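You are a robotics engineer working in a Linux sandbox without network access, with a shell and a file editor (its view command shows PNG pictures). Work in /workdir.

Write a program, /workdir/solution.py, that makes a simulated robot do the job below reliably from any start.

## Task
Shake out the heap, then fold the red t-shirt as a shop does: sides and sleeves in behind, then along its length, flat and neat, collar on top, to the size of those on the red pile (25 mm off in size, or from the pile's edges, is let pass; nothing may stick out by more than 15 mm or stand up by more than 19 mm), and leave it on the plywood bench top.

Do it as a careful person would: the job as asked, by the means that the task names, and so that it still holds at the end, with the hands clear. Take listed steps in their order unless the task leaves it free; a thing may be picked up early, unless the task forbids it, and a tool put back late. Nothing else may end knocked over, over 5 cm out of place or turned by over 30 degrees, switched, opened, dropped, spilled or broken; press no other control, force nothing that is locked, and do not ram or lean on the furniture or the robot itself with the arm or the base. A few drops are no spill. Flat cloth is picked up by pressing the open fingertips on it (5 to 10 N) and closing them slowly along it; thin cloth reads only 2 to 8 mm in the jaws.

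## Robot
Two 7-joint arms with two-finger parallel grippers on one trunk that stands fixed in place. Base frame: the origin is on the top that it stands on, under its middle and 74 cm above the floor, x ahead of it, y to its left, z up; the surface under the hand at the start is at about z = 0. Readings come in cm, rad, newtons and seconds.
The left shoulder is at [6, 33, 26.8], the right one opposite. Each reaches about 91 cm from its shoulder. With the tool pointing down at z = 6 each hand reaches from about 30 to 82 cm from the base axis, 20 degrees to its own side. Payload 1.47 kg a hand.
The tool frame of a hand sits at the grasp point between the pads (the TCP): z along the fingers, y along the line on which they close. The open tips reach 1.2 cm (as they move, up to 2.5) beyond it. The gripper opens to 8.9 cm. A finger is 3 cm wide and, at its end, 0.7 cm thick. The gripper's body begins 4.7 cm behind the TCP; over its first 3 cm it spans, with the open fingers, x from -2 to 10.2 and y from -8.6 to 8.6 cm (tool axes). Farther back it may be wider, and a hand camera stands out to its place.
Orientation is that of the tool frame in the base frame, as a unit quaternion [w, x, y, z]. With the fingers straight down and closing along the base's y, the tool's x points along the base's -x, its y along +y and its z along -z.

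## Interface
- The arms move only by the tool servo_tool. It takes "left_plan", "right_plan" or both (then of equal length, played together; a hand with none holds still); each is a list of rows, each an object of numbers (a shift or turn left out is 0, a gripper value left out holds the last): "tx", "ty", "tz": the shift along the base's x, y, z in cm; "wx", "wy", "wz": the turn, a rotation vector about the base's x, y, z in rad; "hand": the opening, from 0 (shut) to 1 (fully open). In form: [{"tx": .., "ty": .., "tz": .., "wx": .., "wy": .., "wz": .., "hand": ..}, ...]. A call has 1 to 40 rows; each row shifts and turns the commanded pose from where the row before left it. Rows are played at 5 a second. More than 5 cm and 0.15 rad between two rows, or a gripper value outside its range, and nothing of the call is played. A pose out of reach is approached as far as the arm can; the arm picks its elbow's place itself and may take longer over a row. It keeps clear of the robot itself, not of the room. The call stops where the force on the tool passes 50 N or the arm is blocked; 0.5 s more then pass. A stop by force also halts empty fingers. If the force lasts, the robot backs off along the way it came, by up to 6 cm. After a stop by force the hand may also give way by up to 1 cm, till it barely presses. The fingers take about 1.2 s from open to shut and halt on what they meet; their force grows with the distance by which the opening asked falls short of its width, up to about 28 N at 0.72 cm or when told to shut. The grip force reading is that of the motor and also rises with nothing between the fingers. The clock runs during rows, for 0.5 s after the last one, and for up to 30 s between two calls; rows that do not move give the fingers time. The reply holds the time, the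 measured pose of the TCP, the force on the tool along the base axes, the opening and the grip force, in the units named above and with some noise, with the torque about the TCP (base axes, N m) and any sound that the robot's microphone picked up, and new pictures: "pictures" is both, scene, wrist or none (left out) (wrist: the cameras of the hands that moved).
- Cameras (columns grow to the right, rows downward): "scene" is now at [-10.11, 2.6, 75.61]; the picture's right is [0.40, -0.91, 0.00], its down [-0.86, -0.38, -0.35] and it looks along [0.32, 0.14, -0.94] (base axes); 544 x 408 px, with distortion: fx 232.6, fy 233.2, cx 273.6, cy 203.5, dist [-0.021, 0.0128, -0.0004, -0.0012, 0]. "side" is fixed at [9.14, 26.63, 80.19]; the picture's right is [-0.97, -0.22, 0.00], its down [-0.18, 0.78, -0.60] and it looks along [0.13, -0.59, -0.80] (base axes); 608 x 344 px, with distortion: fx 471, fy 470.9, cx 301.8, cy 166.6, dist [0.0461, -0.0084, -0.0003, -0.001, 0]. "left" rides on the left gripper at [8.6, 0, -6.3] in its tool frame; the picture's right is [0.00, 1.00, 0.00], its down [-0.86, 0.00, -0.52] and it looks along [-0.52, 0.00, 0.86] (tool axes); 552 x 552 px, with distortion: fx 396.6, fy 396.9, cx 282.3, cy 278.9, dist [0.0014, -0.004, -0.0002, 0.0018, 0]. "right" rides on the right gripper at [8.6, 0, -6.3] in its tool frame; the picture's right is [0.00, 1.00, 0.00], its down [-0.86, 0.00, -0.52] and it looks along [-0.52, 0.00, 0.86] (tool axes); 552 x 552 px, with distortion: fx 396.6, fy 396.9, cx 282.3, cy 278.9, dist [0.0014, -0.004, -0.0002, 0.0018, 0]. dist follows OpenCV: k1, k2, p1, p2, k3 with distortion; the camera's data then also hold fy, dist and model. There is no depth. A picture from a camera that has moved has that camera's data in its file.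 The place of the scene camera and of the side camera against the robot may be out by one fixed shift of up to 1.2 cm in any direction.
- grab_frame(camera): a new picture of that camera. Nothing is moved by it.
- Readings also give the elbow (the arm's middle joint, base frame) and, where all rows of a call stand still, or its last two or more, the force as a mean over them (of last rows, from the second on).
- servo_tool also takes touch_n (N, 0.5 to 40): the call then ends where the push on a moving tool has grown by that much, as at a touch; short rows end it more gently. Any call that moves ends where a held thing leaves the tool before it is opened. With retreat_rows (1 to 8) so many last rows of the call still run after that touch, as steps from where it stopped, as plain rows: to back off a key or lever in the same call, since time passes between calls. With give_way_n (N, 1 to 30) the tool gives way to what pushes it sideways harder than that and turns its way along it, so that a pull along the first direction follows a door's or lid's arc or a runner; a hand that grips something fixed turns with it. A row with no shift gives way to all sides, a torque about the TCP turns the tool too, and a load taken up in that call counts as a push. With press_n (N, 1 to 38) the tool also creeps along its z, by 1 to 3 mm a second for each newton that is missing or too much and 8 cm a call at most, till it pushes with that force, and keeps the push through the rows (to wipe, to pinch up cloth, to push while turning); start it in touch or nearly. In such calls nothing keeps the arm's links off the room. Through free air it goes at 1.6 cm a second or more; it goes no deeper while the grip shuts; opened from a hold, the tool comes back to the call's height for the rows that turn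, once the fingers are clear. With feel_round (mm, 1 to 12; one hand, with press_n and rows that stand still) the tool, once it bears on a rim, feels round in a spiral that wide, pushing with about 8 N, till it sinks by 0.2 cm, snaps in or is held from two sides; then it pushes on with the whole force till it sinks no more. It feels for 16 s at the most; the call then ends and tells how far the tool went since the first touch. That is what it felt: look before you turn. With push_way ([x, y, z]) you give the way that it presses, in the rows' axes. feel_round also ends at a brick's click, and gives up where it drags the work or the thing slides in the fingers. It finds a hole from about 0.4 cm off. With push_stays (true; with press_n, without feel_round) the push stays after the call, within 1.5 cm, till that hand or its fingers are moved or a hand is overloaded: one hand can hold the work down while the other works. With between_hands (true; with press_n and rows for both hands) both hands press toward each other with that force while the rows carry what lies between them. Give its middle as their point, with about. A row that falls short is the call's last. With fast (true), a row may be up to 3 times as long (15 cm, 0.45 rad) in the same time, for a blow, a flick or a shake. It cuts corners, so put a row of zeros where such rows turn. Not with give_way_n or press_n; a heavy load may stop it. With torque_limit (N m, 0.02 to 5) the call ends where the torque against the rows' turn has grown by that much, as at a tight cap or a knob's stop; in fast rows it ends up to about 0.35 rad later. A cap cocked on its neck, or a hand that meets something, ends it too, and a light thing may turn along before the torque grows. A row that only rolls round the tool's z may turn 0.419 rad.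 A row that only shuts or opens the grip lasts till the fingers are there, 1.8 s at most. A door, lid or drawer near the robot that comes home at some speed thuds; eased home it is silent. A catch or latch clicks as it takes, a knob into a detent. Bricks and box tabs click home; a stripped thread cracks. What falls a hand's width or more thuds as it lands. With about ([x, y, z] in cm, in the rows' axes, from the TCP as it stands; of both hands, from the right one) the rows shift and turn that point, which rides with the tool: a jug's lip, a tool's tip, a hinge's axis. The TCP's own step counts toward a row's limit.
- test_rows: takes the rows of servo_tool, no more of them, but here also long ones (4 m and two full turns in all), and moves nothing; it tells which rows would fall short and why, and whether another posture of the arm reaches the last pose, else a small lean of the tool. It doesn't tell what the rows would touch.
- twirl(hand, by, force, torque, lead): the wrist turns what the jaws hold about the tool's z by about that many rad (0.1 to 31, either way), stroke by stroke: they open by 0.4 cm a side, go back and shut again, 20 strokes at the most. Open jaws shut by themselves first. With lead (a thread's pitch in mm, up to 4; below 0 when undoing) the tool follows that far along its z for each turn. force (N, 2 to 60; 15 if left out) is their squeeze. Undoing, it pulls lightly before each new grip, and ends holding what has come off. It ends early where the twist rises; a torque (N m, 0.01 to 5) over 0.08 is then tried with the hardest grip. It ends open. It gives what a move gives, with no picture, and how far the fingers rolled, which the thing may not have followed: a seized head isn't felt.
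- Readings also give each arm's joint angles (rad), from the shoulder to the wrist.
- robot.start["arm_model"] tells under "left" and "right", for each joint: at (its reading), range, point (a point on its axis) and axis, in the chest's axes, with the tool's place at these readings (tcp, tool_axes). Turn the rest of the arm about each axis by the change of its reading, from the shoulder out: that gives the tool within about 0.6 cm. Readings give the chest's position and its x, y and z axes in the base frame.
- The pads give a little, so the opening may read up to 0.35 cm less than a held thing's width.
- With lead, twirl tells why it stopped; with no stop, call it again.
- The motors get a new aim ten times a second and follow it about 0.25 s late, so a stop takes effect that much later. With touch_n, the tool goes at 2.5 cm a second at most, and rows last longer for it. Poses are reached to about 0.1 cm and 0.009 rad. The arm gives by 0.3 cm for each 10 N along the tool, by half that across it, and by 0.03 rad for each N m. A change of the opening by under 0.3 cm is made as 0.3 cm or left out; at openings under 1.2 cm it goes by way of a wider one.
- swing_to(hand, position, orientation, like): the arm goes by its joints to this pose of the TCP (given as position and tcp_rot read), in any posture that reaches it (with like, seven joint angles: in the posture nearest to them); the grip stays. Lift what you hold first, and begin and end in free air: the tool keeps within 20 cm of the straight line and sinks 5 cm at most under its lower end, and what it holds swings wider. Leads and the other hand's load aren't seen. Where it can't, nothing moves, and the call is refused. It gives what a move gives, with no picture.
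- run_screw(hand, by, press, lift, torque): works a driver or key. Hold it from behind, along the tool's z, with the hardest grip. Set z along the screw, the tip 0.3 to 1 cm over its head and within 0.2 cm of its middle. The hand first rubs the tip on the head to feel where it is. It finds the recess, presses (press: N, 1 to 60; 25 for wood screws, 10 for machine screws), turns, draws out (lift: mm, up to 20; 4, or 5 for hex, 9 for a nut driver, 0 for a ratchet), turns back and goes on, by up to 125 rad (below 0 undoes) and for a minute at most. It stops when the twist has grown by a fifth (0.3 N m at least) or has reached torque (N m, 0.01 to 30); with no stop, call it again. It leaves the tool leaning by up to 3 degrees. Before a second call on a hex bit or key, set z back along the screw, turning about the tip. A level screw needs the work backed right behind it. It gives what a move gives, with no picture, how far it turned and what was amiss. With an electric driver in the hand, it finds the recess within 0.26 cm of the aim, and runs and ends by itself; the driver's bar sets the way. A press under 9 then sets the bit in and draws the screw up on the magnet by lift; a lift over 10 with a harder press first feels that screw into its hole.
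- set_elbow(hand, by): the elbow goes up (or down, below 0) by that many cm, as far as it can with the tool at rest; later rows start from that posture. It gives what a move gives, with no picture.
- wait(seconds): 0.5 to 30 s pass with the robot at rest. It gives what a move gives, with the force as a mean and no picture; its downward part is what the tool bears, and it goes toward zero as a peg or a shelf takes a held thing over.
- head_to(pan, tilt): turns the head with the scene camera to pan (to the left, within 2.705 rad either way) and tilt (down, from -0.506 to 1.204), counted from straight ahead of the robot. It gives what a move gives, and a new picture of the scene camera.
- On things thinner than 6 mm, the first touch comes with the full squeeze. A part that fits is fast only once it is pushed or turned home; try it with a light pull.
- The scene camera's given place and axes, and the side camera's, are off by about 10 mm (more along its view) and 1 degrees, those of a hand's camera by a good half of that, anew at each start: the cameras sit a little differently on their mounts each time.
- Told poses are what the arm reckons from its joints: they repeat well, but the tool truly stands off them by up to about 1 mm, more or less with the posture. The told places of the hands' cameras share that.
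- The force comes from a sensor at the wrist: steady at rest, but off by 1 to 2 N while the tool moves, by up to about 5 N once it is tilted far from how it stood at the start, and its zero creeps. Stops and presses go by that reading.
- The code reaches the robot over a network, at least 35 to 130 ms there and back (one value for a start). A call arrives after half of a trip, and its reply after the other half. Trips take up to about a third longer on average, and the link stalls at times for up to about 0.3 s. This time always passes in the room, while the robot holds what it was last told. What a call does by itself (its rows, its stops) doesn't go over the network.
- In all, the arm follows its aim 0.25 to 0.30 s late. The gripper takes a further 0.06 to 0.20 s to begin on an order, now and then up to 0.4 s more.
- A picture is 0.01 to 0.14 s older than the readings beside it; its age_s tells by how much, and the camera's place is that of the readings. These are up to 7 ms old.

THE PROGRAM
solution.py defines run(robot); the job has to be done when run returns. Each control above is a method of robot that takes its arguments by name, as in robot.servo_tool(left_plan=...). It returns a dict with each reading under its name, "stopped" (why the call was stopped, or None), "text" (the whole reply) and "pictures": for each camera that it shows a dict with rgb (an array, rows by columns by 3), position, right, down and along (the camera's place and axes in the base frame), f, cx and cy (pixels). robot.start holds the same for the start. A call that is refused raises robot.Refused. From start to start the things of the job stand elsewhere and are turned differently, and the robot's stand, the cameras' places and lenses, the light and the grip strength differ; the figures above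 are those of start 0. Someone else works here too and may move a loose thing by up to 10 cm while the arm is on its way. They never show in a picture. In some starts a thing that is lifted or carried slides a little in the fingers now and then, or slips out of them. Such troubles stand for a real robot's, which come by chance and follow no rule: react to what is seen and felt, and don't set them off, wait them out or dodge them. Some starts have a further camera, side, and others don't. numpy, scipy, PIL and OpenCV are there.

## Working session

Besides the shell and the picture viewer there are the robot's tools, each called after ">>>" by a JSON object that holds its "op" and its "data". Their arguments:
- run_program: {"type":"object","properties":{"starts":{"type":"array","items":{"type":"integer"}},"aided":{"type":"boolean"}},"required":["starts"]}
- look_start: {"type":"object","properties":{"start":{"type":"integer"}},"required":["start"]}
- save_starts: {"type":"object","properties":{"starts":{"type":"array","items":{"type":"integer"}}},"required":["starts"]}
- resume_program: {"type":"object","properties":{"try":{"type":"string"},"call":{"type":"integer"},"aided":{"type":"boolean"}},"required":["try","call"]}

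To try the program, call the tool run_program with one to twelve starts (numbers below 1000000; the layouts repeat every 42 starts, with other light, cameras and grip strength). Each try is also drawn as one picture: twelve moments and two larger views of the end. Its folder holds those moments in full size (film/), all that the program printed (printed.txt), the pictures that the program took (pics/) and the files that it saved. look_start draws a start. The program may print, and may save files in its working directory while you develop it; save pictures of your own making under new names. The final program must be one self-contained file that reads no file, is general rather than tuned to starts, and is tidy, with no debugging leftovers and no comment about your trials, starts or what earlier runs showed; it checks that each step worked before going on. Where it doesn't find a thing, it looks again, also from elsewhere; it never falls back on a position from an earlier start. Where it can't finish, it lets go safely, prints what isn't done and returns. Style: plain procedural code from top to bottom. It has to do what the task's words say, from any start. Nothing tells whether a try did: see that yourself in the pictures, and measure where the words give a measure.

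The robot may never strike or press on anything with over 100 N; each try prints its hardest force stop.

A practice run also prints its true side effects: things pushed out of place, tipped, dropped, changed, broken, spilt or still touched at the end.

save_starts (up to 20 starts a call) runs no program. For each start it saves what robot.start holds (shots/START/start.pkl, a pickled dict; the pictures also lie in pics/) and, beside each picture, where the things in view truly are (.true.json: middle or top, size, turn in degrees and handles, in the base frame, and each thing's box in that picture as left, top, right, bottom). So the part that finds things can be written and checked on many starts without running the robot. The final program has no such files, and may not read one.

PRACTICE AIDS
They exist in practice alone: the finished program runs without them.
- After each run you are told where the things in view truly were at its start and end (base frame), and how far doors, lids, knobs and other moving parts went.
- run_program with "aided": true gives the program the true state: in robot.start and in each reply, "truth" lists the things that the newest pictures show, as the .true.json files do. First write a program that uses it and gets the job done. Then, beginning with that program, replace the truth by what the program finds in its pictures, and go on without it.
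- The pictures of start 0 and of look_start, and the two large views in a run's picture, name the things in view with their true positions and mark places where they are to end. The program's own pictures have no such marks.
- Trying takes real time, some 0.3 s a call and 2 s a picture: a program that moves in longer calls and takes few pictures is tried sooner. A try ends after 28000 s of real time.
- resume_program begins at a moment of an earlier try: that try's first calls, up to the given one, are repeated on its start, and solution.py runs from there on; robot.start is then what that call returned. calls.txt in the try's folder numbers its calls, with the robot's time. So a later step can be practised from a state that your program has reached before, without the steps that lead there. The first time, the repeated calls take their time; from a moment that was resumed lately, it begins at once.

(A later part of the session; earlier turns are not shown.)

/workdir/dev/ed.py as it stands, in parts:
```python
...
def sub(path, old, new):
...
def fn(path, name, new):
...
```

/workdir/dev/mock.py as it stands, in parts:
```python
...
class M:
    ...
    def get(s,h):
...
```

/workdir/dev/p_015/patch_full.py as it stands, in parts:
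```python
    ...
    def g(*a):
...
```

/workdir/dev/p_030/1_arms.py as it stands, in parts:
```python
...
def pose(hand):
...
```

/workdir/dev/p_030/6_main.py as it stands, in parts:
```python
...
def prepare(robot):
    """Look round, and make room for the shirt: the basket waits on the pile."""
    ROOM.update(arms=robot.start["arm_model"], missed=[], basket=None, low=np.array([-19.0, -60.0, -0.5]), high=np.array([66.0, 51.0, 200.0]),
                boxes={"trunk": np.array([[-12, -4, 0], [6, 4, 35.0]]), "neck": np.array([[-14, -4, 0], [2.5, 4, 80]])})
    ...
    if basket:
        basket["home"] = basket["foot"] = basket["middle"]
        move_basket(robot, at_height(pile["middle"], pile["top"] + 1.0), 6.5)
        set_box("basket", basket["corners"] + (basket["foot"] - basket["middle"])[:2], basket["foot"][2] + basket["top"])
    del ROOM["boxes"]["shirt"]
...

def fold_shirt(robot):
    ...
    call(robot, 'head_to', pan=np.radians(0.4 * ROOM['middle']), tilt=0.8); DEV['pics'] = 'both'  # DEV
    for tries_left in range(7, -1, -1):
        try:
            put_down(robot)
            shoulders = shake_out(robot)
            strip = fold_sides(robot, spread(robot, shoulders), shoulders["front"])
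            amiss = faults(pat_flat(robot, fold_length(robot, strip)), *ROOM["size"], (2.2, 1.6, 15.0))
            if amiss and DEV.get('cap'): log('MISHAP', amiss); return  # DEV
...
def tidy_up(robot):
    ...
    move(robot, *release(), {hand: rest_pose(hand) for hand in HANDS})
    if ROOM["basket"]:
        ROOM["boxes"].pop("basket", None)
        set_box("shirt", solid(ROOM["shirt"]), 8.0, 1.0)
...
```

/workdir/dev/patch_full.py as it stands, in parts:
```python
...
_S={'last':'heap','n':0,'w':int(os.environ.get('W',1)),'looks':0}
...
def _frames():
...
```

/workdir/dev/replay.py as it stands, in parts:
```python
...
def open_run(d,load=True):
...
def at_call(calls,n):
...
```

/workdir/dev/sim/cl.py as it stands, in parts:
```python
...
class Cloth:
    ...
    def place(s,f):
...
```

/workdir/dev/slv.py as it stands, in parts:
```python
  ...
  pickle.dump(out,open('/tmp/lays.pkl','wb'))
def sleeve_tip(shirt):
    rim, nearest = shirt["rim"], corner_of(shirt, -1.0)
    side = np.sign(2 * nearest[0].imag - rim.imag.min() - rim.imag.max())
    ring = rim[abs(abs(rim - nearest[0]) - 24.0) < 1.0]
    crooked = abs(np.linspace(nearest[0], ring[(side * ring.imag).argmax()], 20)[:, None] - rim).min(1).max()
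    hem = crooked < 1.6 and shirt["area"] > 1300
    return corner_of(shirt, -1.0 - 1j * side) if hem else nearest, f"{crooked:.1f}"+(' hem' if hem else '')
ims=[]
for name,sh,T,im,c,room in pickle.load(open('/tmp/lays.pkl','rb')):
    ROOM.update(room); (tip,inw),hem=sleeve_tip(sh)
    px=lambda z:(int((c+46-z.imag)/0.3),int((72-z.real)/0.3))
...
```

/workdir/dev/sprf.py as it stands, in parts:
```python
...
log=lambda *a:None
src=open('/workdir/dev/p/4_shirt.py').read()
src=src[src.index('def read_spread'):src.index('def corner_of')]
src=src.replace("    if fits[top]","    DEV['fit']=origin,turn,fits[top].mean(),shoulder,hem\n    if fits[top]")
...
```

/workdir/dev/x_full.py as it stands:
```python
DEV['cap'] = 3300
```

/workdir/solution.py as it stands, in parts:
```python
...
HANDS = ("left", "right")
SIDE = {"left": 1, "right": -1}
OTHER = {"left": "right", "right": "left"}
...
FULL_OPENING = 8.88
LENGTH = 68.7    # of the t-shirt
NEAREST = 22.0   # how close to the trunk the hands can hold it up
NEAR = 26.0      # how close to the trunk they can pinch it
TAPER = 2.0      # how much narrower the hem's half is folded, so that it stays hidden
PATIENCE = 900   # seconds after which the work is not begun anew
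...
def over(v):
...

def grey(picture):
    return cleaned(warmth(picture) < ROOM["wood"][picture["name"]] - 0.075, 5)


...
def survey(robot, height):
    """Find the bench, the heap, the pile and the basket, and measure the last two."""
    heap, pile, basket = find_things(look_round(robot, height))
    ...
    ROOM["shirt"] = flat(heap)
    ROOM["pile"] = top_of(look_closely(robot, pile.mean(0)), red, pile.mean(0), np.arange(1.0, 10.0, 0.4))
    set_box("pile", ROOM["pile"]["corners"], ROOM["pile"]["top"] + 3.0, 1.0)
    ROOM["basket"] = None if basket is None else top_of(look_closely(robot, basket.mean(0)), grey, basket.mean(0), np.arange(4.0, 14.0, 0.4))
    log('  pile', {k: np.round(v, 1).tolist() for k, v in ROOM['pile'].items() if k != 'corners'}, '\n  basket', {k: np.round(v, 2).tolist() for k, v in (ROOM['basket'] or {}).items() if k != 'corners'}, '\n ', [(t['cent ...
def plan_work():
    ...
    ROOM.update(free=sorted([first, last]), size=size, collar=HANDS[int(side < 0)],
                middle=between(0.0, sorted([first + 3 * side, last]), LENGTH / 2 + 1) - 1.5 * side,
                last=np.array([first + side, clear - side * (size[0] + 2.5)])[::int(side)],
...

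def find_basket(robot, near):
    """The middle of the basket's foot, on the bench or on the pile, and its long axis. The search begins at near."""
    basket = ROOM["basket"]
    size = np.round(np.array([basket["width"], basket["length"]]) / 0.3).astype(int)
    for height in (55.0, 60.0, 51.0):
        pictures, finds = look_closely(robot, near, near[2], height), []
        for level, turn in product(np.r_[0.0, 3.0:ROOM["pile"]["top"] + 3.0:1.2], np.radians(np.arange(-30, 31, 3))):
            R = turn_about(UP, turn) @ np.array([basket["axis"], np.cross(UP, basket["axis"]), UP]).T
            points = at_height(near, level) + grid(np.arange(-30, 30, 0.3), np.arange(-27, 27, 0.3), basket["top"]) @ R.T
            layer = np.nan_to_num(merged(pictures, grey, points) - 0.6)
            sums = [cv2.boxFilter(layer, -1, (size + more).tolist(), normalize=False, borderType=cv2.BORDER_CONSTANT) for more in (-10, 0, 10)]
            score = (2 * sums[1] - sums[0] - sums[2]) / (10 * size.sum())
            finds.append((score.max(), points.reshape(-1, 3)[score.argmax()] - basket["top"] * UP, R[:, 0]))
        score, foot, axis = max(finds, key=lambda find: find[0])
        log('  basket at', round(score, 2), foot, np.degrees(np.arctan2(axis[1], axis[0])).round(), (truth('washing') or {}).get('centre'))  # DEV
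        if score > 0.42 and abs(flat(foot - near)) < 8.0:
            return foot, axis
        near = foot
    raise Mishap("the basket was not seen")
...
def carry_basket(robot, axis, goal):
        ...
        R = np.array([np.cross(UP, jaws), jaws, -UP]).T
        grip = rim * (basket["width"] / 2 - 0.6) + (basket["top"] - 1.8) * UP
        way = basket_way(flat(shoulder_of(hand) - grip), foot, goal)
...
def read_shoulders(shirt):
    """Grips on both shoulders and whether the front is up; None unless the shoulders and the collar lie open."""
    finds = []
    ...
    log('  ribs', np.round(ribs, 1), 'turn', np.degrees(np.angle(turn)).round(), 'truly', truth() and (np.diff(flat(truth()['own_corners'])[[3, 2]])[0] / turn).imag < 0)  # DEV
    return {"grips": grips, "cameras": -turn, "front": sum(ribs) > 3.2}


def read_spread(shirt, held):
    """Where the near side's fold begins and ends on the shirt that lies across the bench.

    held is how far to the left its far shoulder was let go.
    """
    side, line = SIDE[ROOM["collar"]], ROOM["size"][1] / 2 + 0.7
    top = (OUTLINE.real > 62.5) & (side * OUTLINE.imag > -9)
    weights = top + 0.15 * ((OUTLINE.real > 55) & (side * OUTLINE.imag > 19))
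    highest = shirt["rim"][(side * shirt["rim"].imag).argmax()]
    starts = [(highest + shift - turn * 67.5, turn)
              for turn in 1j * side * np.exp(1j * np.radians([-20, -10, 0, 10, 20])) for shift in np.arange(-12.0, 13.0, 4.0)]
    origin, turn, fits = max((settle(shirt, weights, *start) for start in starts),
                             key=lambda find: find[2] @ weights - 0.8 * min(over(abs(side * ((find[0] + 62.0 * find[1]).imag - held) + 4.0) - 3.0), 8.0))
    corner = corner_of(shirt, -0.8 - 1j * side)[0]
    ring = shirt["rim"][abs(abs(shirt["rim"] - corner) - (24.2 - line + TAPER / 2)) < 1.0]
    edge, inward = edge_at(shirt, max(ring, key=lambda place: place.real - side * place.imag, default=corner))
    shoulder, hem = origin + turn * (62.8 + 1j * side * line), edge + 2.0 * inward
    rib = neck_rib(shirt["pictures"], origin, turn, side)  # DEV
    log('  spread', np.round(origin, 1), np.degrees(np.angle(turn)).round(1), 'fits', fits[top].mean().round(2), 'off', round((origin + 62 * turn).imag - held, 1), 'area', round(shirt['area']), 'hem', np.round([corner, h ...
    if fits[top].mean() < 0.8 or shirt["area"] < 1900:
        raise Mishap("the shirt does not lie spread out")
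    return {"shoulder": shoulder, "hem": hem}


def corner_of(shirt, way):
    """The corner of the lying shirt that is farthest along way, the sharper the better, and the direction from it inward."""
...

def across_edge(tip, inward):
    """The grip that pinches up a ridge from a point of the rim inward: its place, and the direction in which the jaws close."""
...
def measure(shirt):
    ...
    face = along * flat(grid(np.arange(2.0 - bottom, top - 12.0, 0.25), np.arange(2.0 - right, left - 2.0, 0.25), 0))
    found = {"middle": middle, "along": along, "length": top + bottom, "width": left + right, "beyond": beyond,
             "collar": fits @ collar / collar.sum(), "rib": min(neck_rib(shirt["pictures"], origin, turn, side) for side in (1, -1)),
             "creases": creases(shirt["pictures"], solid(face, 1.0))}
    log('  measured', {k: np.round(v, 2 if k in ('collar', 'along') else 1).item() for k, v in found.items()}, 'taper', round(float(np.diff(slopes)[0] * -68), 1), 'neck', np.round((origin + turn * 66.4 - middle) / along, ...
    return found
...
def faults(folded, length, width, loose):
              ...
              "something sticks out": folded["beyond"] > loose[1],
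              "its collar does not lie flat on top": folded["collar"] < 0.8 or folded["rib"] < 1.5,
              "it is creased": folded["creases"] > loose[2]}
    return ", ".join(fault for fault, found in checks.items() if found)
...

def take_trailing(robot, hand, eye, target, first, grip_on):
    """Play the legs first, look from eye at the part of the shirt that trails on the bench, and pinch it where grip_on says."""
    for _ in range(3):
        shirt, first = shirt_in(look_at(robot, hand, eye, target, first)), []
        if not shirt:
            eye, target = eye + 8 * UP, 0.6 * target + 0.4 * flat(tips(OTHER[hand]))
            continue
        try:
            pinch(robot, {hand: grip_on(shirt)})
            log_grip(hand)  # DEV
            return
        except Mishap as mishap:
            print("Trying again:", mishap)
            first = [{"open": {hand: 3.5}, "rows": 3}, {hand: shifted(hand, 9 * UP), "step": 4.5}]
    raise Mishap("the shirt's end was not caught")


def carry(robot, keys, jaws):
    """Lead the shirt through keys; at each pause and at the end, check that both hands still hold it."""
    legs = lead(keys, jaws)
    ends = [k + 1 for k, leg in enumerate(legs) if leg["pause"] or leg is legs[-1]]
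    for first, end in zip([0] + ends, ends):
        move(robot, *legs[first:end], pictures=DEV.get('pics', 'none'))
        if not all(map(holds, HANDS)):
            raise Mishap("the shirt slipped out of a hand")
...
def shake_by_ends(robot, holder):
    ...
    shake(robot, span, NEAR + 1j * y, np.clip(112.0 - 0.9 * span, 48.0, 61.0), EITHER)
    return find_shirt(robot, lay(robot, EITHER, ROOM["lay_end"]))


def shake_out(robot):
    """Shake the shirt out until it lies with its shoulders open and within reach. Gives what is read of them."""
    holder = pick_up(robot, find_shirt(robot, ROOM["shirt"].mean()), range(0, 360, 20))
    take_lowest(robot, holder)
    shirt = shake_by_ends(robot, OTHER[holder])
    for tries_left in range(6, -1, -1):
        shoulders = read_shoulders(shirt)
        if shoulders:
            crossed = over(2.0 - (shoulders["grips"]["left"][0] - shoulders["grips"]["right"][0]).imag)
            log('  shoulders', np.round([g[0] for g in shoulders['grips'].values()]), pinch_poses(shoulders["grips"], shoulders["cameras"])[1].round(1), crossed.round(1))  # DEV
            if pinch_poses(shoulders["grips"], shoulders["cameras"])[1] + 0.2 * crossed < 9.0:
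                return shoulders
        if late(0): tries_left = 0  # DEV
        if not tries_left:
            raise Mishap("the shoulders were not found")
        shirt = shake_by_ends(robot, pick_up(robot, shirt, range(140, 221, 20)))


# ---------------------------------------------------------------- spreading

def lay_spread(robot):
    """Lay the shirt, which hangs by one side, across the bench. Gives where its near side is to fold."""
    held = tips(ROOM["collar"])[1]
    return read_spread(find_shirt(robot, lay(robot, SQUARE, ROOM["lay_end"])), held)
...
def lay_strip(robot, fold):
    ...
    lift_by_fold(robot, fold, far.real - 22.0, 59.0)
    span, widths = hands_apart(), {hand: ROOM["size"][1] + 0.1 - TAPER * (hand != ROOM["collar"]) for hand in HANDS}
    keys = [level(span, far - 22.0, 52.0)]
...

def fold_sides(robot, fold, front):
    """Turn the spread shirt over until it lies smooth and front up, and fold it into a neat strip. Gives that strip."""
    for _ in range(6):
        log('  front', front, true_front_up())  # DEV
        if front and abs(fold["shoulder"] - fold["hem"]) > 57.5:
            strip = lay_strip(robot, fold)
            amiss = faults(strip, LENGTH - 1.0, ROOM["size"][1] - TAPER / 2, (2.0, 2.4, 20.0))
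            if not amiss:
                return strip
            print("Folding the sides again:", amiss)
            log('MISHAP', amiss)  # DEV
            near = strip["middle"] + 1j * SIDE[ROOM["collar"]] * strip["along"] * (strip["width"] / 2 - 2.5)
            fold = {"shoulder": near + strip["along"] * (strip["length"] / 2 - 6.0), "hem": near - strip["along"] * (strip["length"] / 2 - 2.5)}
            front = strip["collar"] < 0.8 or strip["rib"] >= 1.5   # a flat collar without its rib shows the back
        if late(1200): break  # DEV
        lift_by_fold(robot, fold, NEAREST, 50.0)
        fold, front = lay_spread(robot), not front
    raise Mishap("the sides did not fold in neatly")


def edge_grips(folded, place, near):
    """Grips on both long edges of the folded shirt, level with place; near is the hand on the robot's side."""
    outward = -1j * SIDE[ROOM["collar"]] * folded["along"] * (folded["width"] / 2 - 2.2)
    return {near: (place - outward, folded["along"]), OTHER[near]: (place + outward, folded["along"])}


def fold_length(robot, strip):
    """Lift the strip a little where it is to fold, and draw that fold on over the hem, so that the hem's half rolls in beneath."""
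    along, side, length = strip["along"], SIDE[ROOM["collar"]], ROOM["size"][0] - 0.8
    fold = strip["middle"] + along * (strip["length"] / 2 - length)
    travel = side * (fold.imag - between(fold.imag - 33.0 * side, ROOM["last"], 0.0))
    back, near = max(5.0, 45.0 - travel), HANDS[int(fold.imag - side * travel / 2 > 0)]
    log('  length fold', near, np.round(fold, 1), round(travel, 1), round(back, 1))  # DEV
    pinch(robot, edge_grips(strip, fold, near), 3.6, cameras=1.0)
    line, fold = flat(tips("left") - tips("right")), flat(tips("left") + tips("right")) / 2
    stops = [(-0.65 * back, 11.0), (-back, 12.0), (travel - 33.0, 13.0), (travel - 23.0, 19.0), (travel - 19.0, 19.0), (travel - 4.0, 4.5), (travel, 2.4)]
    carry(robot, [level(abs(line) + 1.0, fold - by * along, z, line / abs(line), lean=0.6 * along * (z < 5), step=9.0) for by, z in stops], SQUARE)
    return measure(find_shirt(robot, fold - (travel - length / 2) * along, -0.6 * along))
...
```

```bash
cd /workdir; cat dev/ed.py; cat > /tmp/e1.py <<'E'
exec(open('dev/ed.py').read())
M='dev/p/6_main.py'
sub(H,'''LENGTH = 68.7    # of the t-shirt
''','''BASKET = np.array([30.0, 23.0, 8.5])   # its length, width and height
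LENGTH = 68.7    # of the t-shirt
''')
sub(H,"TAPER = 2.0      # how much narrower the hem's half is folded, so that it stays hidden","TAPER = 4.8      # how much narrower the hem is folded than the shoulders, so that it stays hidden\nTUCK = 13.0      # how much of the hem is turned under before the last fold")
sub(E,'''def grey(picture):
    return cleaned(warmth(picture) < ROOM["wood"][picture["name"]] - 0.075, 5)
''','''def greyness(picture):
    """0 for the colour of the bench's wood, 1 for grey."""
    if "greyness" not in picture:
        picture["greyness"] = np.clip((ROOM["wood"][picture["name"]] - warmth(picture)) / 0.11, -0.3, 1.0)
    return picture["greyness"]


def grey(picture):
    return cleaned(greyness(picture) > 0.68, 5)
''')
fn(S,'top_of','''def measure_pile(pictures, near):
    """The rectangle of the pile's top, at the height where two pictures agree best on its outline."""
    xs, ys, heights = near[0] + np.arange(-30, 30, 0.3), near[1] + np.arange(-26, 26, 0.3), np.arange(1.0, 10.0, 0.4)
    masks = [red(picture) for picture in pictures]
    layers = [np.array([sample(picture, mask, grid(xs, ys, z)) for picture, mask in zip(pictures, masks)]) for z in heights]
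    best = int(np.argmin([np.nanmean(abs(layer[0] - layer[1])) for layer in layers]))
    parts = blobs(cleaned((layers[best] > 0.5).any(0) & ~(layers[best] < 0.5).any(0), 11), 3000)
    if not parts:
        raise Mishap("the pile was not seen from close by")
    points = grid(xs, ys, heights[best])
    part = min(parts, key=lambda part: np.linalg.norm(points[part].mean(0)[:2] - near[:2]))
    return dict(rectangle(points[part]), top=heights[best])
''')
sub(S,'"""Find the bench, the heap, the pile and the basket, and measure the last two."""','"""Find the bench, the heap, the pile and the basket, and measure the pile."""')
sub(S,'top_of(look_closely(robot, pile.mean(0)), red, pile.mean(0), np.arange(1.0, 10.0, 0.4))','measure_pile(look_closely(robot, pile.mean(0)), pile.mean(0))')
sub(S,'None if basket is None else top_of(look_closely(robot, basket.mean(0)), grey, basket.mean(0), np.arange(4.0, 14.0, 0.4))','None if basket is None else {"foot": basket.mean(0)}')
sub(S,'between(0.0, sorted([first + 3 * side, last]), LENGTH / 2 + 1)','between(0.0, sorted([first + 5.5 * side, last]), LENGTH / 2 + 1)')
fn(S,'find_basket','''def find_basket(robot, near):
    """The middle of the basket's foot, on the bench or on the pile, and its long axis. The search begins at near."""
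    size = np.round(BASKET[1::-1] / 0.5).astype(int)
    for height in (55.0, 60.0, 51.0):
        pictures, finds = look_closely(robot, near, near[2], height), []
        for level, R in product(np.r_[0.0, 3.0:ROOM["pile"]["top"] + 3.0:1.2], turn_about(UP, np.radians(np.arange(-90, 90, 3)))):
            points = at_height(near, level) + grid(np.arange(-28, 28, 0.5), np.arange(-26, 26, 0.5), BASKET[2]) @ R.T
            layer = np.nan_to_num(merged(pictures, greyness, points) - 0.5)
            sums = [cv2.boxFilter(layer, -1, (size + more).tolist(), normalize=False, borderType=cv2.BORDER_CONSTANT) for more in (-6, 0, 6)]
            contrast = (2 * sums[1] - sums[0] - sums[2]) / (6 * size.sum())
            finds.append((contrast.max(), points.reshape(-1, 3)[contrast.argmax()] - BASKET[2] * UP, R[:, 0]))
        contrast, foot, axis = max(finds, key=lambda find: find[0])
        log('  basket at', round(contrast, 2), foot, np.degrees(np.arctan2(axis[1], axis[0])).round(), (truth('washing') or {}).get('centre'))  # DEV
        if contrast > 0.56 and abs(flat(foot - near)) < 9.0:
            return foot, axis
        near = foot
    raise Mishap("the basket was not seen")
''')
sub(S,'grip = rim * (basket["width"] / 2 - 0.6) + (basket["top"] - 1.8) * UP','grip = rim * (BASKET[1] / 2 - 0.6) + (BASKET[2] - 2.1) * UP')
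sub(S,'''                basket["home"] = basket["foot"]
''','''                corners = flat(basket["foot"]) + flat(axis) * (BASKET[0] * np.array([1, 1, -1, -1]) + BASKET[1] * np.array([1j, -1j, -1j, 1j])) / 2
                basket.update(home=basket["foot"], corners=solid(corners)[:, :2])
''')
sub(M,'''        basket["home"] = basket["foot"] = basket["middle"]
''','')
sub(M,'(basket["foot"] - basket["middle"])[:2], basket["foot"][2] + basket["top"])','(basket["foot"] - basket["home"])[:2], basket["foot"][2] + BASKET[2])')
sub(M,'''    if ROOM["basket"]:
        ROOM["boxes"]''','''    if ROOM["basket"] and "lifted" in ROOM["basket"]:
        ROOM["boxes"]''')

# reading
sub(R,'''    """Grips on both shoulders and whether the front is up; None unless the shoulders and the collar lie open."""''',
 '''    """Grips on both shoulders and how much speaks for the front being up; None unless the shoulders and the collar lie open."""''')
sub(R,'"front": sum(ribs) > 3.2}','"front": np.clip(0.5 * (sum(ribs) - 3.2), -1.0, 1.0)}')
fn(R,'read_spread','''def read_spread(shirt, held):
    """Where the near side's fold begins and ends on the shirt that lies across the bench, and how much speaks for the front being up.

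    held is how far to the left its far shoulder was let go.
    """
    side, line = SIDE[ROOM["collar"]], ROOM["size"][1] / 2 + 0.5
    top = (OUTLINE.real > 62.5) & (side * OUTLINE.imag > -9)
    weights = top + 0.15 * ((OUTLINE.real > 55) & (side * OUTLINE.imag > 19))
    highest, corner = shirt["rim"][(side * shirt["rim"].imag).argmax()], corner_of(shirt, -0.8 - 1j * side)[0]
    finds = []
    for turn, shift in product(1j * side * np.exp(1j * np.radians([-12, -4, 4, 12])), np.arange(-12.0, 17.0, 4.0)):
        origin, turn, fits = settle(shirt, weights, highest + shift - turn * 67.5, turn)
        neck = origin + 66.4 * turn
        unlikely = (0.8 * min(over(abs(side * (neck.imag - held) - 0.4) - 3.5), 8.0) + 0.6 * over(abs(neck.real - corner.real - 25.0) - 6.0)
                    + 0.5 * over(abs(np.degrees(np.angle(turn / (1j * side)))) - 8.0))
        finds.append((fits @ weights - unlikely, origin, turn, fits))
    _, origin, turn, fits = max(finds, key=lambda find: find[0])
    ring = shirt["rim"][abs(abs(shirt["rim"] - corner) - (24.2 - line + 0.4 * TAPER)) < 1.0]
    edge, inward = edge_at(shirt, max(ring, key=lambda place: place.real - side * place.imag, default=corner))
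    shoulder, hem, rib = origin + turn * (62.8 + 1j * side * line), edge + 2.0 * inward, neck_rib(shirt["pictures"], origin, turn, side)
    log('  spread', np.round(origin, 1), np.degrees(np.angle(turn)).round(1), 'fits', fits[top].mean().round(2), 'off', round((origin + 62 * turn).imag - held, 1), 'area', round(shirt['area']), 'hem', np.round([corner, hem, (hem - origin) / turn], 1), 'length', round(abs(shoulder - hem), 1), 'rib', round(float(rib), 1), true_front_up())  # DEV
    if fits[top].mean() < 0.8 or shirt["area"] < 1900:
        raise Mishap("the shirt does not lie spread out")
    return {"shoulder": shoulder, "hem": hem, "front": min(rib - 1.2, 0.8)}
''')
sub(R,'''def across_edge(''','''def sleeve_tip(shirt):
    """The sleeve's tip that hung lowest, and the direction inward: the nearest corner, unless a straight hem runs from that."""
    rim, (corner, inward) = shirt["rim"], corner_of(shirt, -1.0)
    side = np.sign(2 * corner.imag - rim.imag.min() - rim.imag.max())
    along_hem = max(rim[abs(abs(rim - corner) - 24.0) < 1.0], key=lambda place: side * place.imag, default=corner)
    crooked = abs(np.linspace(corner, along_hem, 20)[:, None] - rim).min(1).max()
    return corner_of(shirt, -1.0 - 1j * side) if crooked < 1.5 else (corner, inward)


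def across_edge(''')
sub(R,'''found = {"middle": middle, "along": along, "length"''','''found = {"middle": middle, "along": along, "rim": shirt["rim"], "length"''')
sub(R,'for k, v in found.items()}',"for k, v in found.items() if k != 'rim'}")
sub(R,'''              "its collar does not lie flat on top": folded["collar"] < 0.8 or folded["rib"] < 1.5,
''','''              "something stands up": folded.get("bump", 0.0) > 1.8,
              "its collar does not lie flat on top": folded["collar"] < 0.8,
''')

# handling
fn(C,'take_trailing','''def take_trailing(robot, hand, eye, target, first, grip_on):
    """Play the legs first, look from eye at the part of the shirt that trails on the bench, and pinch it where grip_on says.

    Where that is out of the hand's reach, the other hand draws it nearer by lifting the shirt.
    """
    for tries_left in range(4, -1, -1):
        shirt, first = shirt_in(look_at(robot, hand, eye, target, first)), []
        if not shirt:
            eye, target = eye + 4 * UP, 0.6 * target + 0.4 * flat(tips(OTHER[hand]))
            continue
        grips = {hand: grip_on(shirt)}
        log('  trailing', np.round(grips[hand][0]), pinch_poses(grips)[1].round(1))  # DEV
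        if pinch_poses(grips)[1] > 4.5 and tries_left > 2:
            first = [{OTHER[hand]: shifted(OTHER[hand], 8 * UP), "step": 3.0}]
            continue
        try:
            pinch(robot, grips)
            log_grip(hand)  # DEV
            return
        except Mishap as mishap:
            print("Trying again:", mishap)
            first = [{"open": {hand: 3.5}, "rows": 3}, {hand: shifted(hand, 9 * UP), "step": 4.5}]
    raise Mishap("the shirt's end was not caught")
''')
fn(C,'pick_up','''def pick_up(robot, corners):
    """Take that one of the corners which is thinnest, not lately tried and easy for a hand to get at. Gives that hand."""
    choices = []
    for (tip, inward), hand in product(corners, HANDS):
        bulk = (abs(ROOM["shirt"] - tip) < 7.0).sum() / 16 + sum(over(60 - 5 * abs(tip - tried)) for tried in ROOM["tried"])
        point = solid(tip + 3.0 * inward, 3.0)
        cost = strain(hand, *easy_pose(hand, point))[0] + 0.2 * over(25 - point[0])
        choices.append((bulk + 10 * cost + 0.2 * np.linalg.norm(point - shoulder_of(hand)), hand, tip, inward))
    _, hand, tip, inward = min(choices, key=lambda choice: choice[0])
    ROOM["tried"].append(tip)
    pinch(robot, {hand: across_edge(tip, inward)}, 6.0, clear=10.0)
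    log_grip(hand)  # DEV
    return hand
''')
sub(M,'missed=[]','tried=[]')
sub(C,'''    return find_shirt(robot, lay(robot, EITHER, ROOM["lay_end"]))
''','''    middle = lay(robot, EITHER, ROOM["lay_end"])
    ROOM["tried"] = [flat(tips(hand)) for hand in HANDS]
    return find_shirt(robot, middle)
''')
fn(C,'shake_out','''def shake_out(robot):
    """Shake the shirt out until it lies with its shoulders open and within reach. Gives what is read of them.

    That is how it falls when it is held by a sleeve's tip and the hem's corner opposite.
    """
    shirt = find_shirt(robot, ROOM["shirt"].mean())
    for shaken in range(8):
        shoulders = read_shoulders(shirt)
        if shoulders:
            crossed = over(2.0 - (shoulders["grips"]["left"][0] - shoulders["grips"]["right"][0]).imag)
            log('  shoulders', np.round([g[0] for g in shoulders['grips'].values()]), pinch_poses(shoulders["grips"], shoulders["cameras"])[1].round(1), crossed.round(1))  # DEV
            if pinch_poses(shoulders["grips"], shoulders["cameras"])[1] + 0.2 * crossed < 9.0:
                return shoulders
        if late(0): break  # DEV
        log('  area', round(shirt['area']))  # DEV
        if shaken and shirt["area"] > 1250:
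            holder = pick_up(robot, [sleeve_tip(shirt)])
        else:
            holder = OTHER[pick_up(robot, [corner_of(shirt, way) for way in np.exp(1j * np.radians(range(0, 360, 20)))])]
            take_lowest(robot, OTHER[holder])
        shirt = shake_by_ends(robot, holder)
    raise Mishap("the shoulders were not found")
''')
sub(C,'ROOM["size"][1] + 0.1 - TAPER * (hand != ROOM["collar"])','ROOM["size"][1] - 0.4 - TAPER * (hand != ROOM["collar"])')
fn(C,'fold_sides','''def fold_sides(robot, fold, front):
    """Turn the spread shirt over until it lies smooth and front up, and fold it into a neat strip. Gives that strip.

    front is above 0 while what was seen so far speaks for the front being up.
    """
    for _ in range(6):
        front += fold["front"]
        log('  front', round(float(front), 1), true_front_up())  # DEV
        if front > 0 and abs(fold["shoulder"] - fold["hem"]) > 57.0:
            strip = lay_strip(robot, fold)
            if strip["collar"] > 0.8:
                front = min(front, 0.5) + 2 * (strip["rib"] - 1.4)
            amiss = faults(strip, LENGTH - 1.0, ROOM["size"][1] - 0.9, (2.1, 2.4, 20.0)) if front > 0 else "its back is up"
            if not amiss:
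                return strip
            print("Folding the sides again:", amiss)
            log('MISHAP', amiss)  # DEV
            near = strip["middle"] + 1j * SIDE[ROOM["collar"]] * strip["along"] * (strip["width"] / 2 - 2.5)
            fold = {"shoulder": near + strip["along"] * (strip["length"] / 2 - 6.0), "hem": near - strip["along"] * (strip["length"] / 2 - 2.5)}
        if late(1200): break  # DEV
        lift_by_fold(robot, fold, NEAREST, 50.0)
        fold, front = lay_spread(robot), -np.clip(front, -1.0, 1.0)
    raise Mishap("the sides did not fold in neatly")
''')
fn(C,'edge_grips','''def fold_across(robot, strip, length, stops):
    """Pinch both edges of the strip, length from its collar's end, and lead them through stops. Gives how it lies then.

    A stop tells how far toward the hem the hands go, and how high.
    """
    along, side, half = strip["along"], SIDE[ROOM["collar"]], strip["width"] / 2
    fold, outward, travel = strip["middle"] + along * (strip["length"] / 2 - length), -1j * side * along, stops[-1][0]
    rim, near = (strip["rim"] - fold) / outward, HANDS[int(fold.imag - side * travel / 2 > 0)]
    grips = {}
    for hand, way in ((near, -1), (OTHER[near], 1)):
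        edge = min((way * rim.real[abs(rim.imag) < 1.5]).max(initial=half - 2.0), half + 2.0)
        grips[hand] = fold + way * outward * (edge - 2.2), along
    log('  length fold', near, np.round(fold, 1), round(travel, 1))  # DEV
    pinch(robot, grips, 3.6, cameras=1.0)
    line, fold = flat(tips("left") - tips("right")), flat(tips("left") + tips("right")) / 2
    carry(robot, [level(abs(line) + 1.0, fold - by * along, z, line / abs(line), lean=0.6 * along * (z < 5), step=7.0) for by, z in stops], SQUARE)
    return measure(find_shirt(robot, fold - (travel - length / 2) * along, -0.6 * along))
''')
fn(C,'fold_length','''def fold_length(robot, strip):
    """Turn the hem under. Then lift the strip where it is to fold, and draw that fold on, so that the hem's half rolls in beneath."""
    side, length, tucked = SIDE[ROOM["collar"]], ROOM["size"][0] - 0.8, strip["length"] - TUCK
    stops = [(-0.35 * TUCK, 0.75 * TUCK), (-TUCK, TUCK + 4.5), (-TUCK, TUCK + 2.5), (-0.6 * TUCK, 0.85 * TUCK), (-2.0, 4.5), (1.0, 2.4)]
    strip = fold_across(robot, strip, tucked, stops)
    if abs(strip["length"] - tucked - 1.0) > 3.5:
        raise Mishap("the hem did not turn under")
    fold = (strip["middle"] + strip["along"] * (strip["length"] / 2 - length)).imag
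    travel = side * (fold - between(fold - side * 2 * (strip["length"] - length), ROOM["last"], 0.0))
    return fold_across(robot, strip, length, [(3.0, 10.0), (travel - 24.0, 18.0), (travel - 19.0, 19.5), (travel - 4.0, 4.5), (travel, 2.4)])
''')
sub(M,'*ROOM["size"], (2.2, 1.6, 15.0))','*np.add(ROOM["size"], 0.4), (2.2, 1.6, 15.0))')
E
python3 /tmp/e1.py && dev/mk.sh dev/x_full.py && python3 -c "exec(open('solution.py').read())" && OPENBLAS_NUM_THREADS=1 python3 dev/sprf.py; cat dev/mm.sh; grep -n "top_of\|missed\|\"width\"\]\|read_spread\|edge_grips\|pick_up" dev/mock*.py
```

```text
import re
def sub(path, old, new):
    s=open(path).read()
    assert s.count(old)==1, (path, old, s.count(old))
    open(path,'w').write(s.replace(old,new))
def fn(path, name, new):
    s=open(path).read()
    m=re.search(r'^def '+name+r'\(.*?(?=^\n\n(?:def |# ---)|\Z)', s, re.S|re.M)
    assert m, name
    open(path,'w').write(s[:m.start()]+new.strip('\n')+'\n'+s[m.end():])
C='/workdir/dev/p/5_cloth.py'; S='/workdir/dev/p/3_survey.py'; R='/workdir/dev/p/4_shirt.py'; A='/workdir/dev/p/1_arms.py'; X='/workdir/dev/x_full.py'; E='/workdir/dev/p/2_eyes.py'; H='/workdir/dev/p/0_head.py'; P='/workdir/dev/patch_full.py'
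29/103 #54 (0.9-5.7j) -4 0.87 1803 48.9 REJ | 29/107 #57 (-9.6-2.7j) 0 0.72 2172 53.5 REJ | 29/107 #63 (18.7-5.6j) 2 0.88 2444 55.6  | 29/107 #69 (-4+0.7j) 12 0.86 1918 54.2  | 29/43 #78 (1+1.2j) -7 0.96 2403 54.8  | 29/49 #79 (1.1-0j) -12 0.94 2540 57.3  | 29/49 #88 (1+0.8j) -4 0.99 2546 57.3  | 29/51 #54 (1.1+2.8j) -14 0.92 2530 56.9  | 29/51 #61 (1.6+0.3j) 0 0.99 2640 61.2  | 29/51 #63 (1.5+0.5j) 0 0.99 2665 61.6  | 29/51 #71 (-0.6+0.2j) 1 0.95 2552 60.0  | 29/51 #79 (2.2+0.4j) -1 1.0 2614 61.4  | 29/51 #81 (2+0.4j) -2 1.0 2644 61.6  | 29/58 #65 (1.2-2j) -6 0.92 2025 52.9  | 29/58 #72 (-2.4+0.9j) 11 0.99 2177 49.0  | 29/58 #78 (0.6+0.9j) -2 0.99 2536 58.8  | 29/59 #54 (-4.2+3.6j) -9 0.88 2340 55.1  | 29/59 #63 (1.2+0.5j) 5 0.98 2590 60.0  | 29/59 #65 (0.5+0.4j) 6 0.97 2696 60.2  | 29/59 #72 (-0.1+0.3j) 3 0.93 2399 60.3  | 29/59 #74 (0.1+0.5j) 2 0.96 2506 60.5  | 29/59 #81 (2.4+0.4j) 0 0.98 2407 61.0  | 29/59 #83 (2.1+0.5j) 0 0.98 2529 61.2  | 29/62 #53 (-4.1+0.9j) -1 0.87 2155 55.2  | 29/62 #60 (1.2-0.2j) 8 0.98 2533 58.9  | 29/62 #67 (-1.1-0.7j) 5 0.98 2229 58.9  | 29/62 #83 (0.9-0.6j) 5 0.93 2194 58.6  | 29/62 #85 (0.6-0.6j) 6 0.97 2200 58.6  | 29/72 #66 (1.2+1j) -8 1.0 2219 52.7  | 29/72 #76 (-0.2+1.4j) -5 0.98 2376 57.8  | 29/72 #79 (-0.6+1.3j) -5 0.97 2395 57.7  | 29/72 #87 (-0.5+1.2j) 2 0.99 2464 53.0  | 29/75 #55 (-12.6+6.3j) -9 0.85 2010 49.1  | 29/75 #63 (15.5+3.6j) 1 0.88 2613 58.5  | 29/75 #71 (-11.5-2.3j) 12 0.9 1931 53.9  | 29/75 #73 (-11.3-2.1j) 12 0.88 1946 54.1  | 29/75 #105 (-14.4+2.3j) 0 0.89 2145 52.1  | 29/79 #51 (-6-1.2j) 7 0.85 1646 54.0 REJ | 29/79 #85 (-5.1-8.6j) -8 0.86 1992 49.7  | 30/46 #70 (0.1-1.5j) -3 0.97 2674 58.2  | 30/46 #79 (-0.6-1.4j) 1 0.96 2566 59.7  | 30/46 #81 (-0.6-1.5j) 1 0.97 2541 59.6  | 30/48 #79 (1.5+0.2j) 0 0.84 2316 59.3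  | 30/50 #72 (0.6-0.1j) 0 0.92 2735 59.7  | 30/50 #87 (2.2+0.1j) 1 0.96 2598 60.2  | 30/50 #89 (2.4+0.1j) 1 0.96 2600 60.5  | 30/50 #98 (0.8+0.1j) 5 0.97 2503 59.5  | 30/52 #86 (-0.1-1.9j) 0 0.98 2637 58.4  | 30/52 #95 (-0.9-1.9j) 0 0.93 2536 59.7  | 30/53 #95 (0.7+0.7j) 0 0.87 2291 59.5  | 30/53 #103 (16-1.9j) 1 0.96 2533 62.0  | 30/55 #97 (1.5-0.1j) 4 0.97 2626 57.2  | 30/67 #72 (0.7+0.2j) -6 0.97 2326 55.7  | 30/67 #79 (0.9+0.4j) -1 0.98 2342 59.5  | 30/67 #92 (0.2+0.1j) 2 0.82 2127 60.0  | 30/67 #98 (17.8-3j) 3 0.86 2524 59.7  | #!/bin/bash
cd /workdir; for s in "$@"; do echo "== $s"; timeout 200 python3 dev/mock.py $s /workdir/dev/patch_full.py 2>&1 | tail -3; grep -E '!!|WARN|MISHAP|ROOMLESS' ${MD:-/tmp/mock}/log.txt | sed "s/'//g" | cut -c1-230| head -${N:-14}; grep '^#' ${MD:-/tmp/mock}/log.txt | tail -1; done
```

```bash
cd /workdir; export OPENBLAS_NUM_THREADS=1; cat > /tmp/e2.py <<'E'
exec(open('dev/ed.py').read())
M='dev/p/6_main.py'
sub(C,'[(-0.35 * TUCK, 0.75 * TUCK), (-TUCK, TUCK + 4.5), (-TUCK, TUCK + 2.5), (-0.6 * TUCK, 0.85 * TUCK), (-2.0, 4.5), (1.0, 2.4)]',
 '[(-0.35 * TUCK, 0.75 * TUCK), *[(-TUCK - 2.0, TUCK + 3.0)] * 3, (-2.0, 4.0), (1.0, 2.4)]')
sub(C,'lean=0.6 * along * (z < 5), step=7.0)','lean=0.6 * along * (z < 5), step=4.8)')
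sub(C,'tucked - 1.0) > 3.5','tucked - 1.0) > 4.5')
sub(R,'if fits[top].mean() < 0.8 or','if fits[top & (side * OUTLINE.imag > -3)].mean() < 0.8 or')
sub(M,'range(7, -1, -1)','range(11, -1, -1)')
E
python3 /tmp/e2.py; dev/mk.sh dev/x_full.py; cat dev/patch_full.py; cat > /tmp/c.py <<'E'
exec(open('/workdir/dev/replay.py').read())
log=lambda *a:None
for d in sorted(glob.glob('/workdir/runs/030_start*')):
    calls=open_run(d,load=False); o=[]
    for k,r in enumerate(calls):
        if r['ROOM']: ROOM.update(r['ROOM'])
        if 'pinch<take_trailing' in r['tag'] and (r['args'] or {}).get('press_n') and not (calls[k-1]['args'] or {}).get('press_n'):
            h=[h for h in HANDS if h+'_plan' in r['args']][0]; at_call(calls,k); z,j=flat(tips(h)),flat(pose(h)[1][:,1]); at_call(calls,k-2)
            o.append(('S' if 'spread' in r['tag'] else '')+str(pinch_poses({h:(z,j/abs(j))})[1].round(1)))
    print(d[-8:],*o)
E
python3 /tmp/c.py
```

```text
exec(open('/workdir/dev/patch_survey.py').read())
_S={'last':'heap','n':0,'w':int(os.environ.get('W',1)),'looks':0}
def find_basket(robot,near):
    look_closely(robot,near,near[2]); return near,_b['axis']
_full=np.r_[CUT, CUT[-2:0:-1].conj()]
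def _frames():
    f=sys._getframe(1); d={}
    while f: d.setdefault(f.f_code.co_name,f.f_locals); f=f.f_back
    return d
def _shape():
    F=_frames(); m,f=ROOM['middle']+1.5*SIDE[ROOM['collar']],ROOM['lay_end']
    if 'take_lowest' in F:
        c=F['take_lowest']; t=c['travel']; d=t/abs(t); n=c['start']+4*d
        return [n,n+25*d+12j*d,n+25*d-12j*d]
    if 'take_trailing' in F:
        c=F['spread']; s,y,x=c['side'],c['hem'].imag,c['hem'].real
        return [x+1j*(y+23*s),x+1j*(y-23*s),27+1j*(y-20*s),27+1j*(y+23*s)]
    if 'shake_by_ends' in F:
        y=F['shake_by_ends']['y']; w=_S['w']
        if os.environ.get('HEM')=='1': return np.array([f+37j,f-5+37j,f-10+24j,24+24j,24-23j,f-10-24j,f-5-37j,f-37j])+1j*y
        if os.environ.get('HEM')=='2': return np.array([f+35j*w,f-36+8j*w,f-18-14j*w,f-15-35j*w,f-35j*w])+1j*y
        t=np.exp(1j*w*np.radians(139))
        P=(_full-(25-6.4j*w))*t+1j*y; P+=26-P.real.min()
        return np.clip(P.real,12,f)+1j*P.imag
    if 'shake_by_hem' in F:
        P=26+68.7-_full+1j*between(0.0, ROOM['free'], 28.0)
        return np.clip(P.real,12,f)+1j*P.imag
    if 'lay_spread' in F:
        w=SIDE[ROOM['collar']]
        P=50+1j*m+(_full-34.3)*1j*w
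        return np.clip(P.real,22.5,f)+1j*P.imag
    if 'lay_strip' in F:
        w=SIDE[ROOM['collar']]; f=F['lay_strip']['far'].real
        P=f-14.2+1j*m+(_full-34.3)*1j*w
        return np.clip(P.real,f-28.5,f)+1j*P.imag
    if 'fold_length' in F:
        c=F['fold_length']; _S['pack']=c['fold']-(c['travel']-18.5)*c['along']+1j*np.array([-18.5-14j,-18.5+14j,18.5+14j,18.5-14j]); return _S['pack']
    if 'pat_flat' in F: return _S['pack']
    h=flat(np.array(ROBOT.th['red t-shirt']['centre'])); return h+12*np.exp(1j*np.arange(0,6.2,.7))
def merged(pictures,quality,points):
    P=(np.array(_shape())-flat(points[0,0]))*4
    m=np.zeros(points.shape[:2],np.uint8); cv2.fillPoly(m,[np.round(np.c_[P.imag,P.real]).astype(np.int32)],1)
    return m.astype(float)
def seam_depth(*a): return 8.0
def neck_rib(*a):
    return 4.0*('read_shoulders' not in _frames())
def creases(*a): return 5.0
def relief(pictures,f):
    _S['pat']=_S.get('pat',0)+1
    own=flat(grid(np.arange(-16.5,16.6,.5),np.arange(-12.4,12.5,.5),0)).ravel()
    return f['middle']+f['along']*own, 1+(own.real<4)*(2+0.08*abs(own.imag))*(_S['pat']<2)
_faults=faults
def faults(f,*a): return _faults(dict(f,collar=1.0,beyond=0,width=a[1]),*a)
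def true_front_up(): return None
def log_grip(h): pass
_st=M.servo_tool
def _servo(s,**k):
    if k.get('touch_n') in (2.5,4.5):
        F=_frames(); L=(75 if 'shake_by_ends' in F else 47 if 'shake_by_hem' in F else 64 if 'lift_by_fold' in F else 60 if F['shake']['jaws']==SQUARE else 42)
        n=max(1,int(L-np.linalg.norm(tips('left')-tips('right'))))
        for h in HANDS: k[h+'_plan']=k[h+'_plan'][:n]
    if k.get('touch_n')==7.0:
        for h in HANDS:
            if h+'_plan' in k: k[h+'_plan']=k[h+'_plan'][:5]
    r=_st(s,**k)
    r['pictures']={h:{'rgb':None,'position':tips(h)} for h in HANDS if h+'_plan' in k} if k.get('pictures') in('wrist','both') else {}
    r.pop('truth',None)
    return r
M.servo_tool=_servo
for h in HANDS: ROBOT.r[h+'_grasp_force']=0
_lc=look_closely
def look_closely(*a,**k):
    r=_lc(*a,**k)
    for h in HANDS: ROBOT.r[h+'_grasp_force']=NOW[h+'_grasp_force']=0
    return r
_lr=look_round
def look_round(*a):
    r=_lr(*a)
    for h in HANDS: ROBOT.r[h+'_grasp_force']=NOW[h+'_grasp_force']=0
    return r
if os.environ.get('ROWS'):
    _put=M.put
    def _pp(s,h,p,R,q=None):
        e,pts=_put(s,h,p,R,q)
        _S[h]=_S.get(h,0)+1
        if DEV['n'] in eval(os.environ['ROWS']) and _S[h]%2==0 and h[0] in os.environ.get('H','lr'):
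            log('   row',h[0],np.round(p),'fing',np.round(R[:,2],1),'cam',np.round(R[:,0],1),'q',np.round(s.r[h+'_joint angles'],1),'model',np.round(posture(h,np.array(p),R)[2],1),round(float(posture(h,np.array(p),R)[1])),round(e,1))
        return e,pts
    M.put=_pp
start101 0.0 0.0 0.1 0.1 0.1
_start42 0.1 0.1 0.1 0.1 0.1
_start44 0.0 0.0 0.0 0.0
_start45 0.1 0.1 0.1 0.1 0.1
_start46 0.0 0.1 0.1 S0.5
_start48 0.3 0.1 0.0 0.0 S1.5
_start50 0.0 0.1 0.1 S0.2
_start52 0.0 0.0 0.1 0.1 S0.2
_start53 0.0 0.2 0.4 0.1 0.1 S0.0
_start55 0.1 0.1 0.0 0.0 0.1 S2.6
_start56 0.0 0.1 0.1 0.1
_start67 0.1 0.1 0.1 0.4 S0.6
```

```bash
cd /workdir; export OPENBLAS_NUM_THREADS=1; cat dev/patch_survey.py; python3 - <<'E'
exec(open('dev/ed.py').read())
sub(C,'pinch_poses(grips)[1] > 4.5','pinch_poses(grips)[1] > 3.0')
sub(P,"""    if 'fold_length' in F:
        c=F['fold_length']; _S['pack']=c['fold']-(c['travel']-18.5)*c['along']+1j*np.array([-18.5-14j,-18.5+14j,18.5+14j,18.5-14j]); return _S['pack']
""","""    if 'fold_across' in F:
        c=F['fold_across']; l=c['length']/2+.3; _S['pack']=c['fold']-(c['travel']-l+.3)*c['along']+1j*np.array([-l-14j,-l+14j,l+14j,l-14j]); return _S['pack']
""")
sub(P,"return 4.0*('read_shoulders' not in _frames())","F=_frames(); return 0.0 if 'read_shoulders' in F or 'spread' in F else 4.0")
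E
```

```text
def _rect(t,top):
    c=np.array(t['centre'][:2]); a=np.radians(t['yaw']); u=np.array([np.cos(a),np.sin(a)]); v=np.array([-u[1],u[0]])
    P=np.array([c+i*t['size'][0]/2*u+j*t['size'][1]/2*v for i in(-1,1) for j in(-1,1)])
    return dict(rectangle(P),top=top)
_b=_rect(truth_of:=next(t for k,t in ROBOT.th.items() if k.startswith('washing')),8.5) if any(k.startswith('washing') for k in ROBOT.th) else _rect({'centre':[40,22,0],'yaw':5,'size':[30,23]},8.5)
_p=_rect(next(t for k,t in ROBOT.th.items() if k.startswith('folded')),4.7)
def find_things(pictures):
    b=ROBOT.bench; ROOM.update(far=b[0]+39,ends=np.array([b[1]-69,b[1]+69]),open_ahead=ROBOT.B)
    ROOM["low"][1], ROOM["high"][1] = ROOM['ends']; ROOM['low'][0] = -19 if ROBOT.B else -32; ROOM["high"][0] = ROOM['far'] + (40 if ROBOT.B else -0.5)
    c=np.array(ROBOT.th['red t-shirt']['centre'])
    return np.array([c+[-12,-12,0],c+[12,12,0]]),np.c_[_p['corners'],[0]*4],np.c_[_b['corners'],[0]*4]
def top_of(pictures,quality,near,heights):
    if quality is red: return _p
    if len(heights)>1: return _b
    d=_p['middle']-_b['middle']; return dict(_b,middle=_p['middle'],corners=_b['corners']+d[:2],top=13.2)
```

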